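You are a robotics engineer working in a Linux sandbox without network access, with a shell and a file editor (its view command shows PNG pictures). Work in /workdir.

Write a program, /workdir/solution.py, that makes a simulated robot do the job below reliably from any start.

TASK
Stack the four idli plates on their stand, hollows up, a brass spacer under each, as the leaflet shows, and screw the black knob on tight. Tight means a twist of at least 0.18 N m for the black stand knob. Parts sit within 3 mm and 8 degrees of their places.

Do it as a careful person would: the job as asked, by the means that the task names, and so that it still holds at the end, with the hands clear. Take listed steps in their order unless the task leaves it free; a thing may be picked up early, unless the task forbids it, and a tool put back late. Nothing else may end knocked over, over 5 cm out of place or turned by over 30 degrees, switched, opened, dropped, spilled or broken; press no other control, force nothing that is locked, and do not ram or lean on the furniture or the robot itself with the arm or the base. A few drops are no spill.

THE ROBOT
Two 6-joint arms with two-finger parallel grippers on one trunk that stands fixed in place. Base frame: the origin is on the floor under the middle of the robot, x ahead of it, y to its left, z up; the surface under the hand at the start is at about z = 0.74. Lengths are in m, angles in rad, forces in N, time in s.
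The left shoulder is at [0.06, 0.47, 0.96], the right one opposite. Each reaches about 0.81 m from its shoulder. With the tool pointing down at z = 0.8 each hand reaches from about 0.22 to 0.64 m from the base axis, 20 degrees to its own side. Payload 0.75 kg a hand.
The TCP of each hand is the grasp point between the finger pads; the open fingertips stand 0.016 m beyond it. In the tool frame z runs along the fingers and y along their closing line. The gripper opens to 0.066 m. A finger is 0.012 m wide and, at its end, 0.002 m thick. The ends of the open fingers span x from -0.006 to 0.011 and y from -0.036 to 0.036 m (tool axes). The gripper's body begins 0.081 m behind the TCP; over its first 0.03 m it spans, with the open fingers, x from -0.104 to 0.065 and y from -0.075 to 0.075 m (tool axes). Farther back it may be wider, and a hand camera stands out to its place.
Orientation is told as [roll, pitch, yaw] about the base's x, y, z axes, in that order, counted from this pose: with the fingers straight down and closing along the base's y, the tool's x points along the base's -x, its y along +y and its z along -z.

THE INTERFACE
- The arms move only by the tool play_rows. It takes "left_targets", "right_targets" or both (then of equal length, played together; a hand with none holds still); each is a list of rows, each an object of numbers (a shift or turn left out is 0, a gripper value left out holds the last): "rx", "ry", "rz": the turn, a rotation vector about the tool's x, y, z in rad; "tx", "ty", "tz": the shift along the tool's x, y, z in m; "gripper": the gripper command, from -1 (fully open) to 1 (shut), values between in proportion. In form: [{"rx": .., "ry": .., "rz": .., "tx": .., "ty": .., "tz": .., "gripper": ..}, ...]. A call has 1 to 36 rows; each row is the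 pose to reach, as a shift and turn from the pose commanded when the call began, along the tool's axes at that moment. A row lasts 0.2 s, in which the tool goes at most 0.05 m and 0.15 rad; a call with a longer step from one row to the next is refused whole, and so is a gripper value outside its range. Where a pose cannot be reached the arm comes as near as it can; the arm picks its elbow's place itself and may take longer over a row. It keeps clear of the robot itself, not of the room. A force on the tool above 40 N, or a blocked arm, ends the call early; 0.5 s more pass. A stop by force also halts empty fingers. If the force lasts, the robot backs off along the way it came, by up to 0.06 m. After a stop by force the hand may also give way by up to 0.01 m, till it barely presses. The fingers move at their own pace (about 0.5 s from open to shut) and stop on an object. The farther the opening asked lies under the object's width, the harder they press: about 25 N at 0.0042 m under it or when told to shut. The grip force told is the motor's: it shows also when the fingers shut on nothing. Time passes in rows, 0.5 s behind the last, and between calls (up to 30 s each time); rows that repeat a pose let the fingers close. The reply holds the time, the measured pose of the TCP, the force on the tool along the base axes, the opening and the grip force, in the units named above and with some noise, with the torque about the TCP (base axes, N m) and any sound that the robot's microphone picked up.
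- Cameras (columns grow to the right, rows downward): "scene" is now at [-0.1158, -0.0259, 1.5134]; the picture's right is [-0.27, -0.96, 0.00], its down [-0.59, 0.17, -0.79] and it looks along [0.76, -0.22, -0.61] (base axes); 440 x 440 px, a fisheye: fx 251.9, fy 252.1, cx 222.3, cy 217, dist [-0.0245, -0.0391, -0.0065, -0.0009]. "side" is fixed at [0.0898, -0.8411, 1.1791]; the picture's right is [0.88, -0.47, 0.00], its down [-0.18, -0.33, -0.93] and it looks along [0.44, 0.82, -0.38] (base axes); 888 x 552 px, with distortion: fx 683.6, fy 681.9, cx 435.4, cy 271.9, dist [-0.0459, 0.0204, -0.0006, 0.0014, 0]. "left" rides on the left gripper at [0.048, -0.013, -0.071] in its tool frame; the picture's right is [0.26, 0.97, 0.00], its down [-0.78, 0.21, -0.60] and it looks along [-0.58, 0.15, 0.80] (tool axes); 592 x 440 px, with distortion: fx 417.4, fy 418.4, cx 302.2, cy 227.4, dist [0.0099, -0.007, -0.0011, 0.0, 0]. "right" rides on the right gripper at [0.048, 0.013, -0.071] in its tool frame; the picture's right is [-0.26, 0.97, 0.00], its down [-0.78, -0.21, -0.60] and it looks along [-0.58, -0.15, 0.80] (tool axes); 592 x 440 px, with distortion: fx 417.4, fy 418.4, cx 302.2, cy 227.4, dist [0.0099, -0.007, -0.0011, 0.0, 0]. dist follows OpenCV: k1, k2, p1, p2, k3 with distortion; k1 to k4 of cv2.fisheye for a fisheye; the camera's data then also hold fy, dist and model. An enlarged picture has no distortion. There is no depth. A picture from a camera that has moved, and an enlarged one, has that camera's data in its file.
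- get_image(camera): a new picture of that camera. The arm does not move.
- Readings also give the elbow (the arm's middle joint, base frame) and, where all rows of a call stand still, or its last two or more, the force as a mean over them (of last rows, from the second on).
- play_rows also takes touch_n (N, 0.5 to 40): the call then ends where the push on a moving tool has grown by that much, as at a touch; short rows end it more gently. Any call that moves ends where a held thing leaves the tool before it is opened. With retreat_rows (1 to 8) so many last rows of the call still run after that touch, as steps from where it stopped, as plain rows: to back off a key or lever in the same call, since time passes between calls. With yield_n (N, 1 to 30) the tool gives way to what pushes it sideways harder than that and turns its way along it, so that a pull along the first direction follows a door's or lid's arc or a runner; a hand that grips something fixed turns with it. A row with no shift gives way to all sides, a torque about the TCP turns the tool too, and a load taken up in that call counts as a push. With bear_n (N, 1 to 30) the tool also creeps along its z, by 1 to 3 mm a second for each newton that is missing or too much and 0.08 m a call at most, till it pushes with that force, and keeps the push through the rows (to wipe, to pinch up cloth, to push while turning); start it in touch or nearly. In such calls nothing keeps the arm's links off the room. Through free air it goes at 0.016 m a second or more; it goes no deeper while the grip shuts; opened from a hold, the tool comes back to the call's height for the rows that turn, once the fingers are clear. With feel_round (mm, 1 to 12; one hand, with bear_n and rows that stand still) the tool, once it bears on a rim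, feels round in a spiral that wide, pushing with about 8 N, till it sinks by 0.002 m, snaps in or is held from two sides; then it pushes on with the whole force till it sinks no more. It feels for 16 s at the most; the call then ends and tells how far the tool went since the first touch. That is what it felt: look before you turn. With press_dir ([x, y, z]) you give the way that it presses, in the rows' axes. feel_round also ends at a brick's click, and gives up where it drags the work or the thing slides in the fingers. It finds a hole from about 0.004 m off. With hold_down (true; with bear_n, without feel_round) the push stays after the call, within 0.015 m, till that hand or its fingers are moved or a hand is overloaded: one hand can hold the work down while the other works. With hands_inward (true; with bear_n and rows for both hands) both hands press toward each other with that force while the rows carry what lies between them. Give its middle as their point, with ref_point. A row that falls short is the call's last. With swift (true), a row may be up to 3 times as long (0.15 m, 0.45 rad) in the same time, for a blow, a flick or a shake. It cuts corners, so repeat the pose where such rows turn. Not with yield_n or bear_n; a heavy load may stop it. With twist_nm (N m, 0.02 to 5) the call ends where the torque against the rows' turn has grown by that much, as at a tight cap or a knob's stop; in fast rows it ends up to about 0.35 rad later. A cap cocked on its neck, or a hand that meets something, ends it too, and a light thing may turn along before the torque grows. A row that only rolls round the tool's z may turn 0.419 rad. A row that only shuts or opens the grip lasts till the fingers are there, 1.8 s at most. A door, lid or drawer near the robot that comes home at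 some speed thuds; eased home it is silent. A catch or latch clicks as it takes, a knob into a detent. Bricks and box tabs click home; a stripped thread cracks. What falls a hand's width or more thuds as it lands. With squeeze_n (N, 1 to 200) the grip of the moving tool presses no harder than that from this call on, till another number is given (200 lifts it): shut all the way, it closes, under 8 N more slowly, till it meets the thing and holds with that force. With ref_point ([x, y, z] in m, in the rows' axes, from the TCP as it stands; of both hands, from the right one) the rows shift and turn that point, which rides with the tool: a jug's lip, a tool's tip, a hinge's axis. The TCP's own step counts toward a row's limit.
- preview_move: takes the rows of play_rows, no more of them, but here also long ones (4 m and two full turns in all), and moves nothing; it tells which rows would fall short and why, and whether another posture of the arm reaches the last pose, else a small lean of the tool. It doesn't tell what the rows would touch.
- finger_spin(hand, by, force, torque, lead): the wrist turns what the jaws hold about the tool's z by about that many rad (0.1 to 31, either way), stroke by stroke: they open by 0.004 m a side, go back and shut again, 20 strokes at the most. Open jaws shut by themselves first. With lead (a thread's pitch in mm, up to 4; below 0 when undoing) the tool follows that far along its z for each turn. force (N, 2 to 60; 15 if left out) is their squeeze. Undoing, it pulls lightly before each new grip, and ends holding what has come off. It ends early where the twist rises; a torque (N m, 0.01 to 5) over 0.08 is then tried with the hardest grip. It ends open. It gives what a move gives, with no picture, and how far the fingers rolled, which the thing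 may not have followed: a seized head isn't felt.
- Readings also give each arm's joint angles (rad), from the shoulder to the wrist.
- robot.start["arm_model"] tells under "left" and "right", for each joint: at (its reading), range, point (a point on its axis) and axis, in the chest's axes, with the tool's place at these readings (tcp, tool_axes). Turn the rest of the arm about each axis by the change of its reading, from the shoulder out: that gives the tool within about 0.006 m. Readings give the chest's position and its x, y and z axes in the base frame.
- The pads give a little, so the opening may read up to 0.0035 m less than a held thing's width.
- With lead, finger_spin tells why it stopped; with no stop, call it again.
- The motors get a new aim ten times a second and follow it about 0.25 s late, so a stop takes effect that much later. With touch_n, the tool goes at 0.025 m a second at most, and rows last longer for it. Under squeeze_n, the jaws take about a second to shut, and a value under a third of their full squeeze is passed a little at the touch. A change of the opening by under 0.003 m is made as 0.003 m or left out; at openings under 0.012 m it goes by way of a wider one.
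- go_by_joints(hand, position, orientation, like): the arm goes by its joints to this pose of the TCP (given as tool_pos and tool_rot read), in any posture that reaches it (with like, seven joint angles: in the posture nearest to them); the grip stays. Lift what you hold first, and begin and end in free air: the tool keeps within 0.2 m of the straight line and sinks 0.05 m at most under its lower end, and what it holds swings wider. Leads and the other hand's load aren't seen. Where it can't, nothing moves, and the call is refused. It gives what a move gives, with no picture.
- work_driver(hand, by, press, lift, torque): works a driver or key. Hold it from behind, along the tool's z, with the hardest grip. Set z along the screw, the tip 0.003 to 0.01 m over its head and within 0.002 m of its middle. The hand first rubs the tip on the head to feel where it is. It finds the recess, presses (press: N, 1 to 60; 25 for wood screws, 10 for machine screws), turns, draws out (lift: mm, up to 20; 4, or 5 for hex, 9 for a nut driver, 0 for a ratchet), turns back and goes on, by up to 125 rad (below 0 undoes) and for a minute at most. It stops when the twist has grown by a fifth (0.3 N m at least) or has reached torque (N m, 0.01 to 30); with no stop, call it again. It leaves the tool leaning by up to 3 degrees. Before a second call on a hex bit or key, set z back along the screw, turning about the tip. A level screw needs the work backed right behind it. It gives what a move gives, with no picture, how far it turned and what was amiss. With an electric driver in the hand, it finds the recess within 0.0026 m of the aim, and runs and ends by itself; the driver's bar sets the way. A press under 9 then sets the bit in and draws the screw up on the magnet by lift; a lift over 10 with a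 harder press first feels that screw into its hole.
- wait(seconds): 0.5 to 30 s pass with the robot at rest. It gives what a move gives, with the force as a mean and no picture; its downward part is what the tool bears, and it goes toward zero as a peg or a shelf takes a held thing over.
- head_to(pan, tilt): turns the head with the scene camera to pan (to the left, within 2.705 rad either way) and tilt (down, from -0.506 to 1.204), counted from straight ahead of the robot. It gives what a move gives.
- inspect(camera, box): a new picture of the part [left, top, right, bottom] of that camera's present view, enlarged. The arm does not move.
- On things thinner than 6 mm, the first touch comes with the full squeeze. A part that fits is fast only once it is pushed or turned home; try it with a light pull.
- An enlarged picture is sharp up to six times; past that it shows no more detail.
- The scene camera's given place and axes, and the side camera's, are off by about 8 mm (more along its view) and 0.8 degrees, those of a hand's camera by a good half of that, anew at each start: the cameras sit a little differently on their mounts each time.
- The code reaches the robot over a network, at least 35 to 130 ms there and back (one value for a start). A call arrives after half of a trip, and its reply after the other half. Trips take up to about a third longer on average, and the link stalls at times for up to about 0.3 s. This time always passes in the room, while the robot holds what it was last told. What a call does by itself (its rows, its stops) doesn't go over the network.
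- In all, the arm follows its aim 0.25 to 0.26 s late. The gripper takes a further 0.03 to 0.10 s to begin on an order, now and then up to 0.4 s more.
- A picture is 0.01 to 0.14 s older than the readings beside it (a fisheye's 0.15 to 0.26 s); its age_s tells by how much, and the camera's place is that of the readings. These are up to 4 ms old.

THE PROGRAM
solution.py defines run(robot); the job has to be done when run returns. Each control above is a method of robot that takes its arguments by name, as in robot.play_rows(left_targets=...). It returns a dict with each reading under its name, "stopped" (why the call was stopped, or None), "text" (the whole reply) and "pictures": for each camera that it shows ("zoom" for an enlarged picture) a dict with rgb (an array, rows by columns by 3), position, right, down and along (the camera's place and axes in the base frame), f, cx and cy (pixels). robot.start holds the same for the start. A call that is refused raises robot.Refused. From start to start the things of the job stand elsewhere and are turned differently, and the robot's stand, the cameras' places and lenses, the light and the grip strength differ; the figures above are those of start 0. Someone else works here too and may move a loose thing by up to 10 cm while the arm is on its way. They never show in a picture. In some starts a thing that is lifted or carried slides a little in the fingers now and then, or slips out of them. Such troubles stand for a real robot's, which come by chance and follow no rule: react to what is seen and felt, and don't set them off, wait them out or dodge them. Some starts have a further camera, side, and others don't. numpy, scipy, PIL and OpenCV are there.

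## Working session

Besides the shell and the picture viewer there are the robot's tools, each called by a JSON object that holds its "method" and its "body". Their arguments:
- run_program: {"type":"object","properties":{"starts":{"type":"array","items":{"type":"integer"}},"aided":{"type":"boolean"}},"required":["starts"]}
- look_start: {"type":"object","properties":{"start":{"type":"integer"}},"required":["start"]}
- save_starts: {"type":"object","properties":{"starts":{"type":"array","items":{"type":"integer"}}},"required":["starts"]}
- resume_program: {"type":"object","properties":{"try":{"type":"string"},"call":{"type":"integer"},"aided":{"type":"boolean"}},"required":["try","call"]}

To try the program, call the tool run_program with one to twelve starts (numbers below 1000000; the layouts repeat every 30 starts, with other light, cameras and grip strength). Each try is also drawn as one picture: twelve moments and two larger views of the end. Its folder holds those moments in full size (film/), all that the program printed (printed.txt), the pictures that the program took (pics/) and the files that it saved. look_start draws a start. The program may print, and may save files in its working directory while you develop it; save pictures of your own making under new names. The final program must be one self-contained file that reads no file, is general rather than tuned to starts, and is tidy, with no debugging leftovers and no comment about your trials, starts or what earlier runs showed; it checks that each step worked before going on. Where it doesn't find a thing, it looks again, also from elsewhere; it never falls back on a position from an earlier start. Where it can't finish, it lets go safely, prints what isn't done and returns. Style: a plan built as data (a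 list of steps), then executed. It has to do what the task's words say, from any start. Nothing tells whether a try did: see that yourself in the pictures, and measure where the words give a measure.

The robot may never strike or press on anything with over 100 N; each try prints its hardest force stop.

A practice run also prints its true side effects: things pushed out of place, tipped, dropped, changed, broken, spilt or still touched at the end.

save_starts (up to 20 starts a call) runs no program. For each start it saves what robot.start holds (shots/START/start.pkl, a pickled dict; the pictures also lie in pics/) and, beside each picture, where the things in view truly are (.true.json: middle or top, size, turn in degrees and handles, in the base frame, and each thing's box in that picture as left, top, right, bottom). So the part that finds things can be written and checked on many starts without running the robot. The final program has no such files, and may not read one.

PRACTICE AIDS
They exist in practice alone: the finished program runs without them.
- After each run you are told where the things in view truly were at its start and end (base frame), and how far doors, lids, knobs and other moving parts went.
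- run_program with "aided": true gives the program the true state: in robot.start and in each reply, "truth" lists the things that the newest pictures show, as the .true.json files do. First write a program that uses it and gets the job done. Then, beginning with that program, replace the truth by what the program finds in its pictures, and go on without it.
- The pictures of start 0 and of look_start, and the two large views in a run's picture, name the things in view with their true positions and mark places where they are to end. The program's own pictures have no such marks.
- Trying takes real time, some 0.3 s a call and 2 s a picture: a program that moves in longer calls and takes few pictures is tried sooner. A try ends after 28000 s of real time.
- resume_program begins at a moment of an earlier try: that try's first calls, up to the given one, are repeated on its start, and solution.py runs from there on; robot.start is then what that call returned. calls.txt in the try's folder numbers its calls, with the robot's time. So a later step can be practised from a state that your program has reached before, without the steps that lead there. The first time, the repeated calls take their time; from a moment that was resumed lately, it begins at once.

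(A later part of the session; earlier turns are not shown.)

View /tmp/m.png

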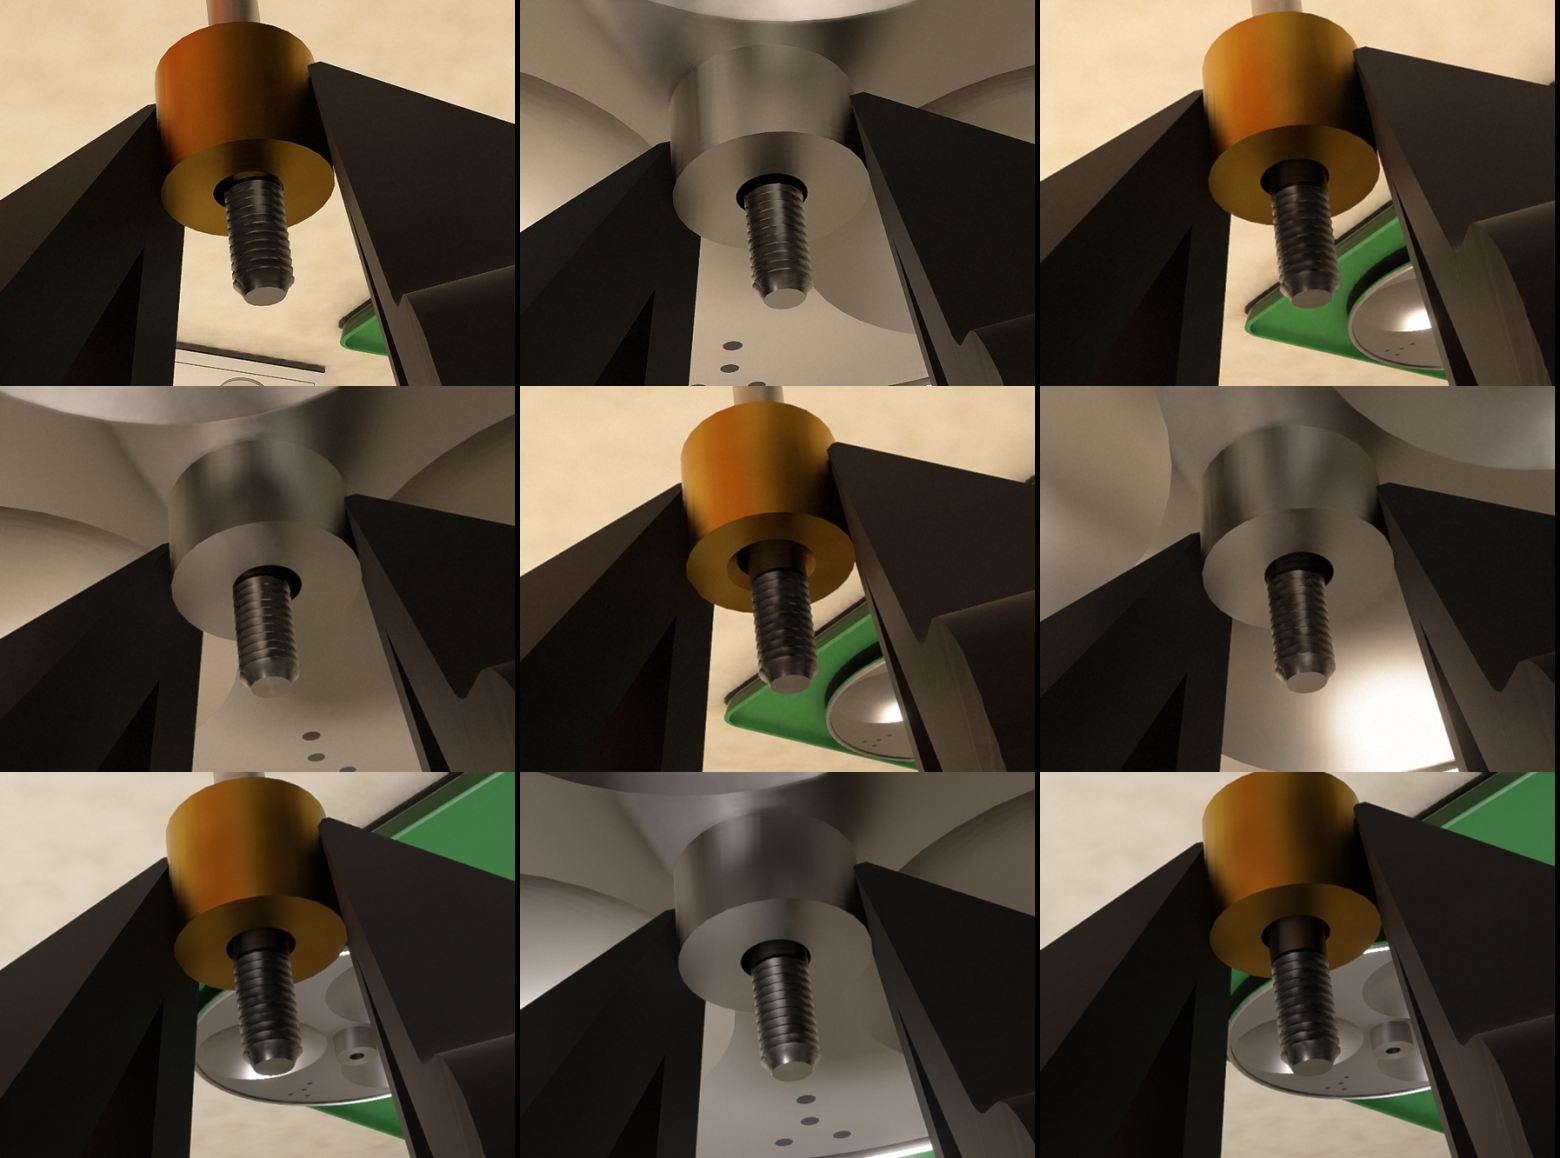

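```bash
cd /workdir && ls && wc -l src/*.py dev/*.py && cat src/10_geometry.py src/20_camera.py src/30_things.py
```

```text
dev
pics
runs
shots
solution.py
src
start0
    82 src/10_geometry.py
   213 src/20_camera.py
   214 src/30_things.py
   109 src/40_survey.py
   312 src/50_arm.py
    51 src/55_head.py
   601 src/60_job.py
    41 dev/base.py
    38 dev/cam.py
    62 dev/dbg.py
    19 dev/e1.py
    28 dev/e2.py
    32 dev/e3.py
    42 dev/e4.py
    57 dev/e5.py
     5 dev/e6.py
    32 dev/e7.py
    41 dev/e8.py
    28 dev/e9.py
     6 dev/full.py
    48 dev/kin.py
    12 dev/mont.py
    21 dev/pre.py
    88 dev/vis1.py
    65 dev/vis2.py
  2247 total
import math

import cv2
import numpy as np
from scipy.ndimage import gaussian_filter1d
from scipy.spatial.transform import Rotation

# ---------------------------------------------------------------- geometry

UP = np.array([0.0, 0.0, 1.0])
LEVEL = np.eye(3)
THIRD = 2 * math.pi / 3
DEG = math.pi / 180


class Trouble(Exception):
    """A step did not work out."""


def unit(v):
    return np.asarray(v, float) / np.linalg.norm(v)


def wrap(angle, period=2 * math.pi):
    return (angle + period / 2) % period - period / 2


def flat(v):
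    return np.array([v[0], v[1], 0.0])


def toward(azimuth):
    return np.array([math.cos(azimuth), math.sin(azimuth), 0.0])


def azimuth_of(v):
    return math.atan2(v[1], v[0])


def turn(vector):
    """Rotation matrix of a rotation vector."""
    return cv2.Rodrigues(np.asarray(vector, float))[0]


def turn_of(R):
    return Rotation.from_matrix(R).as_rotvec()


def leaning(x, y):
    return turn([x, y, 0.0])


def frame_of(axis):
    """The smallest rotation that takes the vertical to this axis."""
    w = np.cross(UP, axis)
    size = np.linalg.norm(w)
    return turn(w * math.atan2(size, axis[2]) / max(size, 1e-9))


def hand_frame(heading, tilt):
    """Tool axes with the fingers tilted from straight down toward heading, and closing across it."""
    return turn(UP * heading) @ turn([0, -tilt, 0]) @ np.diag([-1.0, 1.0, -1.0])


def heading_of(R):
    return math.atan2(-R[0, 1], R[1, 1])


def robust_fit(residual, start, prior, spread, rounds=6):
    """Gauss-Newton with Cauchy weights. Residuals are in units of their own scatter; the unknowns
    have the given prior values and spreads. Returns the unknowns, their covariance and the residuals."""
    x, spread = np.array(start, float), np.asarray(spread, float)
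    for _ in range(rounds):
        r = residual(x)
        J = np.array([(residual(x + step) - r) * 1e3 for step in np.diag(spread * 1e-3)]).T
        scale = max(2.0, 1.5 * np.median(np.abs(r))) if len(r) else 1.0
        w = 1 / (1 + (r / scale) ** 2)
        cov = np.linalg.inv(J.T @ (w[:, None] * J) + np.eye(len(x)))
        x = x - spread * (cov @ (J.T @ (w * r) + (x - prior) / spread))
    return x, cov * np.outer(spread, spread), residual(x)


# ---------------------------------------------------------------- pictures

class View:
    """One picture with its camera's model."""

    def __init__(self, picture):
        self.rgb = np.asarray(picture['rgb'], np.float32)
        self.h, self.w = self.rgb.shape[:2]
        self.pos = np.array(picture['position'], float)
        axes = np.array([picture['right'], picture['down'], picture['along']], float).T
        self.R = Rotation.from_matrix(axes).as_matrix()
        self.f = np.array([picture['f'], picture.get('fy', picture['f'])], float)
        self.c = np.array([picture['cx'], picture['cy']], float)
        self.dist = np.array(picture['dist'], float) if picture.get('dist') is not None else None
        self.fisheye = picture.get('model') == 'fisheye'
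        self.tones = np.log(self.rgb + 40)
        self.grey = np.log(self.rgb.mean(2) + 40)
        self.hands = []

    def project(self, points):
        Q = (np.asarray(points, float) - self.pos) @ self.R
        xy = Q[..., :2] / np.maximum(Q[..., 2:], 1e-3)
        if self.dist is not None:
            k = self.dist
            r2 = (xy ** 2).sum(-1, keepdims=True)
            if self.fisheye:
                r = np.sqrt(r2) + 1e-12
                t = np.arctan(r)
                xy = xy * t * (1 + k[0] * t ** 2 + k[1] * t ** 4 + k[2] * t ** 6 + k[3] * t ** 8) / r
            else:
                r2 = np.minimum(r2, 2.0)
                x, y = xy[..., :1], xy[..., 1:]
                skew = [2 * k[2] * x * y + k[3] * (r2 + 2 * x * x), k[2] * (r2 + 2 * y * y) + 2 * k[3] * x * y]
                xy = xy * (1 + k[0] * r2 + k[1] * r2 ** 2) + np.concatenate(skew, -1)
        return xy * self.f + self.c

    def pixels_per_metre(self, point):
        return self.f[0] / np.linalg.norm(point - self.pos)

    def inside(self, uv, margin=2):
        u, v = uv[..., 0], uv[..., 1]
        return (u > margin) & (u < self.w - 1 - margin) & (v > margin) & (v < self.h - 1 - margin)

    def shows(self, points):
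        """Which points lie in the picture with no known finger in front of them."""
        seen = self.inside(self.project(points), 4)
        back = self.pos - points
        back = back / np.linalg.norm(back, axis=1, keepdims=True)
        rays = points[:, None] + back[:, None] * (0.001 * 1.09 ** np.arange(8, 70) - 0.001)[:, None]
        ahead = (rays - self.pos) @ self.R[:, 2] > 0
        for p, R, opening in self.hands:
            seen &= ~(in_fingers((rays - p) @ R, opening) & ahead).any(1)
        return seen

    def flattened(self, centre, half, res, axes=LEVEL):
        """The picture resampled on a square of a plane, and which of it was seen."""
        g = np.arange(-half, half + res / 2, res)
        uv = self.project(centre + g[None, :, None] * axes[:, 0] + g[:, None, None] * axes[:, 1])
        shrink = res * self.pixels_per_metre(centre)
        source = cv2.GaussianBlur(self.rgb, (0, 0), 0.4 * shrink) if shrink > 1.3 else self.rgb
        return sample(source, uv), self.inside(uv)

    def box_round(self, points):
        """A box for inspect, shaped like the picture, that holds these points."""
        uv = self.project(points)
        size = np.array([self.w, self.h])
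        half = size / 2 * np.clip(((uv.max(0) - uv.min(0)) / size).max(), 1 / 6, 1)
        middle = np.clip((uv.max(0) + uv.min(0)) / 2, half, size - half)
        return [int(round(v)) for v in (*(middle - half), *(middle + half))]


def sample(image, uv):
    points = np.asarray(uv, np.float32).reshape(-1, 2)
    padded = np.vstack([points, np.zeros((-len(points) % 1024, 2), np.float32)]).reshape(-1, 1024, 2)
    values = cv2.remap(image, padded, None, cv2.INTER_LINEAR, borderMode=cv2.BORDER_REPLICATE)
    return values.reshape(-1, *image.shape[2:])[:len(points)].reshape(uv.shape[:-1] + image.shape[2:])


def ball(centre, radius):
    """Points on a sphere, to say what an enlarged picture has to hold."""
    d = np.array([[x, y, z] for x in (-1, 0, 1) for y in (-1, 0, 1) for z in (-1, 0, 1) if x or y or z], float)
    return centre + radius * d / np.linalg.norm(d, axis=1, keepdims=True)


# An outline model is an array of rows: a point, the edge's tangent there, and the outward direction.

def line_edges(a, b, outward, n):
    a, b = np.array(a, float), np.array(b, float)
    s = (np.arange(n)[:, None] + 0.5) / n
    return np.hstack([a + s * (b - a), np.tile(unit(b - a), (n, 1)), np.tile(outward, (n, 1))])


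def arc_edges(centre, axes, r, z, n, first=0.0, last=2 * math.pi):
    a = first + (last - first) * (np.arange(n) + 0.5) / n
    outward = np.c_[np.cos(a), np.sin(a)] @ axes[:, :2].T
    tangent = np.c_[-np.sin(a), np.cos(a)] @ axes[:, :2].T
    return np.hstack([centre + r * outward + z * axes[:, 2], tangent, outward])


def facing(view, centre, axes, r):
    """The angles round a cylinder between which its wall faces the camera."""
    v = axes.T @ (view.pos - centre)
    half = math.acos(min(0.95, r / max(math.hypot(v[0], v[1]), 1e-6)))
    return azimuth_of(v) - half, azimuth_of(v) + half


def near_edges(view, centre, axes, r, z, n):
    return arc_edges(centre, axes, r, z, n, *facing(view, centre, axes, r))


def far_edges(view, centre, axes, r, z, n):
    first, last = facing(view, centre, axes, r)
    return arc_edges(centre, axes, r, z, n, last, first + 2 * math.pi)


def wall_edges(view, centre, axes, r, low, high, n):
    sides = [axes @ toward(a) for a in facing(view, centre, axes, r)]
    return np.vstack([line_edges(centre + r * d + low * axes[:, 2], centre + r * d + high * axes[:, 2], d, n)
                      for d in sides])


def outline(view, edges):
    """Picture points and outward normals of an outline model."""
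    uv = view.project(edges[:, :3])
    t = view.project(edges[:, :3] + 1e-5 * edges[:, 3:6]) - uv
    normal = t[:, ::-1] * [1, -1] / (np.linalg.norm(t, axis=1, keepdims=True) + 1e-12)
    outward = view.project(edges[:, :3] + 1e-5 * edges[:, 6:9]) - uv
    return uv, normal * np.where((normal * outward).sum(1) < 0, -1, 1)[:, None]


def edge_steps(image, uv, normal, reach, smooth):
    """The offset along each normal to the best step within reach, and that step's height.
    In a grey image only steps from dark inside to light outside count."""
    s = np.arange(-reach - 3 * smooth, reach + 3 * smooth + 0.01, 0.5)
    line = uv[:, None] + s[:, None] * normal[:, None]
    aside = smooth * (normal[:, ::-1] * [1, -1])[:, None]
    profile = sum(sample(image, line + k * aside) for k in (-1, 0, 1)) / 3
    d = gaussian_filter1d(profile, 2 * smooth, axis=1, order=1, mode='nearest') * 5 * smooth
    d = np.maximum(d, 0) if image.ndim == 2 else np.sqrt((d ** 2).mean(2))
    peak = np.zeros(d.shape, bool)
    peak[:, 1:-1] = (d[:, 1:-1] >= d[:, :-2]) & (d[:, 1:-1] > d[:, 2:])
    score = np.where(peak & (np.abs(s) <= reach), np.sqrt(d) * np.exp(-0.5 * (s / reach) ** 2), 0)
    k = np.clip(score.argmax(1), 1, len(s) - 2)
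    a, b, c = (d[np.arange(len(uv)), k + i] for i in (-1, 0, 1))
    return s[k] + 0.5 * np.clip((c - a) / 2 / np.maximum(2 * b - a - c, 1e-9), -1, 1), b * (score.max(1) > 0)


def shift_scores(view, image, edges, shifts, blur, enough):
    """How well the outline lies on the picture's edges after each shift, from 0 to 1."""
    smooth = cv2.GaussianBlur(image, (0, 0), blur)
    gu, gv = (cv2.Sobel(smooth, -1, *order, ksize=1) * 1.25 * blur for order in ((1, 0), (0, 1)))
    normal = outline(view, edges)[1].astype(np.float32)
    nu, nv = (normal[:, i] if image.ndim == 2 else normal[:, i, None] for i in (0, 1))
    scores = []
    for batch in np.array_split(shifts, 1 + len(shifts) // 2000):
        uv = view.project(edges[:, :3] + batch[:, None])
        u, v = sample(gu, uv), sample(gv, uv)
        across, along = u * nu + v * nv, u * nv - v * nu
        if image.ndim == 3:
            across, along = np.sqrt((across ** 2).mean(2)), np.sqrt((along ** 2).mean(2))
        step = np.maximum(across - np.abs(along), 0)
        scores.append((step / (step + enough) * view.inside(uv)).mean(1))
    return np.concatenate(scores)


def grid(reach, step):
    axes = [np.arange(-round(r / step), round(r / step) + 1) * step for r in reach]
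    return np.stack(np.meshgrid(*axes, indexing='ij'), -1).reshape(-1, 3)


def fit_outline(view, image, model, start, prior, spread, reaches, least, smooth=1.0):
    """Draws model(x) onto the picture's edges. Returns x, its covariance, and for each visible
    point of the outline whether an edge lies on it (nan for the hidden ones)."""
    x = np.array(start, float)
    for reach in reaches:
        edges = model(x)
        uv, normal = outline(view, edges)
        offset, height = edge_steps(image, uv, normal, reach, smooth)
        seen = view.shows(edges[:, :3])
        use = seen & (height > least)
        target = uv + offset[:, None] * normal
        scatter = max(0.3 * smooth, reach / 8)
        x, cov, r = robust_fit(lambda x: ((view.project(model(x)[:, :3]) - target) * normal).sum(1)[use] / scatter,
                               x, prior, np.array(spread) / 3, 3)
    hits = np.where(seen, 0.0, np.nan)
    hits[use] = np.abs(r) * scatter < smooth
    return x, cov, hits


def share(hits):
    seen = ~np.isnan(hits)
    return hits[seen].mean() if seen.sum() >= 0.25 * len(hits) else 0.0


def dark_spots(image, seen, sigma, least):
    """Centres and strengths of small round dark spots, strongest first."""
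    G = cv2.GaussianBlur(np.log(image.mean(2) + 40), (0, 0), sigma)
    xx, yy = cv2.Sobel(G, -1, 2, 0, ksize=1) * sigma ** 2, cv2.Sobel(G, -1, 0, 2, ksize=1) * sigma ** 2
    xy = cv2.Sobel(G, -1, 1, 1, ksize=3) * sigma ** 2 / 4
    weak = (xx + yy) / 2 - np.hypot((xx - yy) / 2, xy)
    S = np.sqrt(np.maximum(xx * yy - xy ** 2, 0)) * (weak > 0)
    peak = (S == cv2.dilate(S, np.ones((5, 5)))) & (weak > least) & (weak > 0.4 * S) & seen
    peak[[0, -1]] = peak[:, [0, -1]] = False
    y, x = np.nonzero(peak)
    order = np.argsort(-weak[y, x])[:300]
    y, x = y[order], x[order]

    def between(a, b):
        return np.clip((b - a) / 2 / np.maximum(2 * S[y, x] - a - b, 1e-9), -1, 1)

    return np.c_[x + between(S[y, x - 1], S[y, x + 1]), y + between(S[y - 1, x], S[y + 1, x])], weak[y, x]


# ---------------------------------------------------------------- the things and how to find them

TABLE, TRAY = 0.740, 0.744
FOOT_RADIUS, FOOT_RIM, BOSS_TOP = 0.068, 0.0035, 0.016
ROD_RADIUS, ROD_TOP, THREAD = 0.003, 0.180, 0.013
ROD_CHAMFER = (0.0026, -0.0004)
BORE_RADIUS = 0.0036
SPACER_RADIUS, SPACER_HEIGHT = 0.009, 0.015
PLATE_RADIUS, HUB_RADIUS, HUB_HEIGHT = 0.080, 0.010, 0.023
PLATE_FACE = 0.0123                     # the face with the vents, above the hub's lower end
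VENT_GROUP = np.array([[0.054, 0, 0], [0.062, 0, 0], [0.069, 0.005, 0], [0.069, -0.005, 0]])
VENTS = np.vstack([VENT_GROUP @ turn(UP * k * THIRD).T for k in range(3)])
KNOB_RADIUS, KNOB_HEIGHT, STEM_RADIUS, STEM_HEIGHT = 0.0159, 0.029, 0.009, 0.0157
KNOB_CROWN = (0.0155, 0.0272)            # radius and height of the rounded edge as it shows from above
MIDDLE = {'plate': PLATE_FACE, 'spacer': SPACER_HEIGHT, 'knob': 0.022, 'foot': 0.002}     # the height of what is seen
FINGER_END = 0.016


class Thing:
    """A round thing: the middle of its underside, its axes, and how well the picture bore it out."""

    def __init__(self, kind, base, axes=LEVEL, quality=1.0):
        self.kind, self.base, self.axes, self.quality = kind, np.array(base, float), axes, quality

    @property
    def axis(self):
        return self.axes[:, 2]

    @property
    def yaw(self):
        return azimuth_of(self.axes[:, 0])

    def at(self, height):
        return self.base + height * self.axis


def in_fingers(points, opening):
    """Which points, given in tool axes, lie inside a finger."""
    x, y, back = points[..., 0], np.abs(points[..., 1]) - opening / 2, FINGER_END - points[..., 2]
    return ((back > -0.0005) & (back < 0.1) & (y > 0.0003) & (y < 0.003 + 0.43 * back)
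            & (x > -0.002 - 0.3 * back) & (x < 0.009 + 0.21 * back))


def finger_edges(opening):
    """The fingers' outline as the hand's own camera sees it, in tool axes."""
    edges = []
    for s in (1, -1):
        y = opening / 2
        edges += [line_edges([-0.00225, s * (y + 0.00017), 0.014], [-0.01585, s * (y + 0.00393), -0.024], [0, -s, 0], 20),
                  line_edges([0.00666, s * y, FINGER_END], [-0.00003, s * y, FINGER_END], [0, -s, 0], 8),
                  line_edges([0.00857, s * (y + 0.00296), 0.014], [0.01389, s * (y + 0.01415), -0.012], [1, 0, 1], 20)]
    return np.vstack(edges)


def find_mount(view, opening):
    """How the camera sits off its nominal place on the hand (shift and turn), from the fingers in
    a view whose camera is given in tool axes. Returns None if they were not made out."""
    edges = finger_edges(opening)
    shifts = grid([0.014, 0.014, 0.016], 0.001)
    start = np.r_[-shifts[shift_scores(view, view.grey, edges[::2], shifts, 4.0, 0.4).argmax()], 0, 0, 0]

    def model(x):
        R = turn(x[3:])
        return np.hstack([(edges[:, :3] - view.pos - x[:3]) @ R + view.pos, edges[:, 3:6] @ R, edges[:, 6:] @ R])

    x, _, hits = fit_outline(view, view.grey, model, start, np.zeros(6), [0.006] * 3 + [0.006] * 3, (10, 5, 3, 2), 0.2)
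    return x if share(hits) > 0.65 else None


def vent_groups(z, power):
    """Groups of four spots (complex positions) in the vents' pattern: spots, plate's centre, direction."""
    groups = []
    for i, j in zip(*np.nonzero(np.abs(np.abs(z[:, None] - z) - 0.008) < 0.002)):
        miss = [np.abs(z - z[j] - (z[j] - z[i]) * (7 + 5j * s) / 8) for s in (1, -1)]
        if max(m.min() for m in miss) < 0.0017:
            spots = [i, j, miss[0].argmin(), miss[1].argmin()]
            way = (z[spots[2]] + z[spots[3]]) / 2 - z[i]
            groups.append((spots, z[j] - 0.062 * way / abs(way), np.angle(way)))
    return sorted(groups, key=lambda group: -power[group[0]].min())[:16]


def find_plate(view, near, reach=0.04, axis=UP):
    """The plate nearest to a guessed place, from the vent holes; its x axis points at a group of them."""
    res, half = 0.0004, PLATE_RADIUS + reach
    axes = frame_of(axis)
    middle = near + PLATE_FACE * axis
    xy, power = dark_spots(*view.flattened(middle, half, res, axes), 0.0012 / res, 0.015)
    xy = xy * res - half
    uv = view.project(middle + xy @ axes[:, :2].T)
    groups = vent_groups(xy[:, 0] + 1j * xy[:, 1], power)
    scale = view.pixels_per_metre(middle)

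    def axes_of(x):
        return leaning(*x[3:5]) @ turn(UP * x[5])

    def vents(x):
        return view.project(VENTS @ axes_of(x).T + x[:3])

    found = []
    for spots, centre, yaw in groups:
        pairs = dict(enumerate(spots))
        for others, other_centre, other_yaw in groups:
            k = int(round((other_yaw - yaw) / THIRD)) % 3
            if 4 * k not in pairs and abs(other_centre - centre) < 0.035 and abs(wrap(other_yaw - yaw, THIRD)) < 0.35:
                pairs.update({4 * k + n: spot for n, spot in enumerate(others)})
        x = prior = np.r_[middle + axes[:, :2] @ [centre.real, centre.imag], turn_of(axes)[:2], yaw]
        for gate in (0.003, 0.0012, 0.0006, 0.0006):
            holes, seen = list(pairs), uv[list(pairs.values())]
            x, _, _ = robust_fit(lambda x: (vents(x)[holes] - seen).ravel() / 0.12, x, prior,
                                 [0.03] * 3 + [0.06, 0.06, 0.5], 4)
            D = np.linalg.norm(vents(x)[:, None] - uv, axis=2)
            pairs = {n: D[n].argmin() for n in range(len(VENTS)) if D[n].min() < max(gate * scale, 1.0)}
            if len(pairs) < 4:
                break
        plate = Thing('plate', x[:3] - PLATE_FACE * axes_of(x)[:, 2], axes_of(x), len(pairs))
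        if len(pairs) >= 6 and np.linalg.norm(plate.base - near) < reach + 0.02:
            found.append(plate)
            if len(pairs) >= 8:
                break
    return max(found, key=lambda plate: plate.quality, default=None)


def spacer_edges(view, base, axes):
    return np.vstack([arc_edges(base, axes, SPACER_RADIUS, SPACER_HEIGHT, 48),
                      arc_edges(base, axes, BORE_RADIUS, SPACER_HEIGHT, 24),
                      wall_edges(view, base, axes, SPACER_RADIUS, 0.001, SPACER_HEIGHT - 0.001, 5),
                      near_edges(view, base, axes, SPACER_RADIUS, 0, 10)])


def knob_edges(view, base, axes):
    first, last = facing(view, base, axes, KNOB_RADIUS)
    return np.vstack([far_edges(view, base, axes, *KNOB_CROWN, 40),
                      arc_edges(base, axes, KNOB_RADIUS, STEM_HEIGHT, 12, first + 0.1, first + 0.9),
                      arc_edges(base, axes, KNOB_RADIUS, STEM_HEIGHT, 12, last - 0.9, last - 0.1)])


def foot_edges(view, base, axes):
    return np.vstack([far_edges(view, base, axes, FOOT_RADIUS - 0.0003, FOOT_RIM, 50),
                      near_edges(view, base, axes, FOOT_RADIUS - 0.0014, FOOT_RIM + 0.0005, 20),
                      near_edges(view, base, axes, FOOT_RADIUS, 0, 20),
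                      wall_edges(view, base, axes, ROD_RADIUS, BOSS_TOP + 0.004, 0.05, 8)])


def rim_edges(view, base, axes):
    """The front of the foot, which shows under the plates."""
    front = azimuth_of(view.pos - base)
    return np.vstack([arc_edges(base, axes, r, z, 40, front - 1, front + 1)
                      for r, z in ((FOOT_RADIUS - 0.0014, FOOT_RIM + 0.0005), (FOOT_RADIUS, 0))])


def hub_edges(view, base, axes):
    return np.vstack([arc_edges(base, axes, HUB_RADIUS, HUB_HEIGHT, 48), arc_edges(base, axes, BORE_RADIUS, HUB_HEIGHT, 24)])


def find_outline(view, kind, near, reach, axes=LEVEL, lean=0.003):
    """The spacer, knob, foot or plate's hub within reach (along x, y and z) of a guessed place."""
    edges, image, size, least = {'spacer': (spacer_edges, view.tones, SPACER_RADIUS, 0.04),
                                 'plate': (hub_edges, view.tones, HUB_RADIUS, 0.02),
                                 'knob': (knob_edges, view.grey, KNOB_RADIUS, 0.06),
                                 'foot': (foot_edges, view.tones, FOOT_RADIUS, 0.03),
                                 'rim': (rim_edges, view.tones, FOOT_RADIUS / 4, 0.03)}[kind]
    scale = view.pixels_per_metre(near)
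    step = max(size / 16, max(reach) / 50, np.prod(reach) ** (1 / 3) / 12)
    blur = max(1.0, 0.7 * step * scale)
    shifts = grid(reach, step)
    start = near + shifts[shift_scores(view, image, edges(view, near, axes)[::2], shifts, blur, 4 * least).argmax()]
    x, cov, hits = fit_outline(view, image, lambda x: edges(view, x[:3], leaning(*x[3:]) @ axes), np.r_[start, 0, 0],
                               np.r_[near, 0, 0], np.r_[np.maximum(reach, 2e-4), lean, lean],
                               (2 * blur + 2, blur + 2, 3, 2), least)
    return Thing(kind, x[:3], leaning(*x[3:]) @ axes, share(hits))


def find_rod(view, tip, bare, reach):
    """The rod's tip within reach of a guessed place, where a length of it is bare. The place is
    sharp across the line of sight; along it, it keeps the guessed height."""
    def edges(tip, axes=LEVEL):
        return np.vstack([wall_edges(view, tip, axes, ROD_RADIUS, -bare, -0.001, 40),
                          far_edges(view, tip, axes, ROD_CHAMFER[0], ROD_CHAMFER[1], 12)])

    scale = view.pixels_per_metre(tip)
    step = max(0.0002, reach / 40)
    blur = max(1.0, 0.7 * step * scale)
    shifts = grid([reach, reach, 0], step)
    start = tip + shifts[shift_scores(view, view.tones, edges(tip), shifts, blur, 0.1).argmax()]
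    x, _, hits = fit_outline(view, view.tones, lambda x: edges(np.r_[x[:2], tip[2]], leaning(*x[2:])), np.r_[start[:2], 0, 0],
                             np.r_[tip[:2], 0, 0], [reach, reach, 0.002, 0.002], (2 * blur + 2, 4, 3), 0.03, 1.5)
    return Thing('rod', np.r_[x[:2], tip[2]], leaning(*x[2:]), share(hits))


def find_held_plate(view, hub):
    """The plate whose hub has been found, with the turn and lean that the visible vents show."""
    res, half = 0.0004, PLATE_RADIUS
    xy, _ = dark_spots(*view.flattened(hub.at(PLATE_FACE), half, res, hub.axes), 0.0012 / res, 0.015)
    uv = view.project(hub.at(PLATE_FACE) + (xy * res - half) @ hub.axes[:, :2].T)
    top, arms = hub.at(HUB_HEIGHT), (VENTS + (PLATE_FACE - HUB_HEIGHT) * UP) @ hub.axes.T
    gate = 0.0008 * view.pixels_per_metre(top)

    def misses(x):
        return view.project(top + arms @ turn(x).T)[:, None] - uv

    if len(uv) == 0:
        return None
    turns = [hub.axes @ [a, b, c] for a in (-0.015, 0, 0.015) for b in (-0.015, 0, 0.015) for c in np.arange(-0.3, 0.3, 0.008)]
    x = max(turns, key=lambda x: np.maximum(1.5 * gate - np.linalg.norm(misses(x), axis=2).min(1), 0).sum())
    for _ in range(2):
        D = np.linalg.norm(misses(x), axis=2)
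        holes = np.nonzero(D.min(1) < 1.5 * gate)[0]
        x, _, r = robust_fit(lambda x: misses(x)[holes, D.argmin(1)[holes]].ravel() / 0.4, x, hub.axis * (x @ hub.axis),
                             [0.008, 0.008, 0.008], 3)
    axes = turn(x) @ hub.axes
    plate = Thing('plate', top - HUB_HEIGHT * axes[:, 2], axes, len(holes))
    return plate if len(holes) >= 3 and np.abs(r).max() < 4 else None
```

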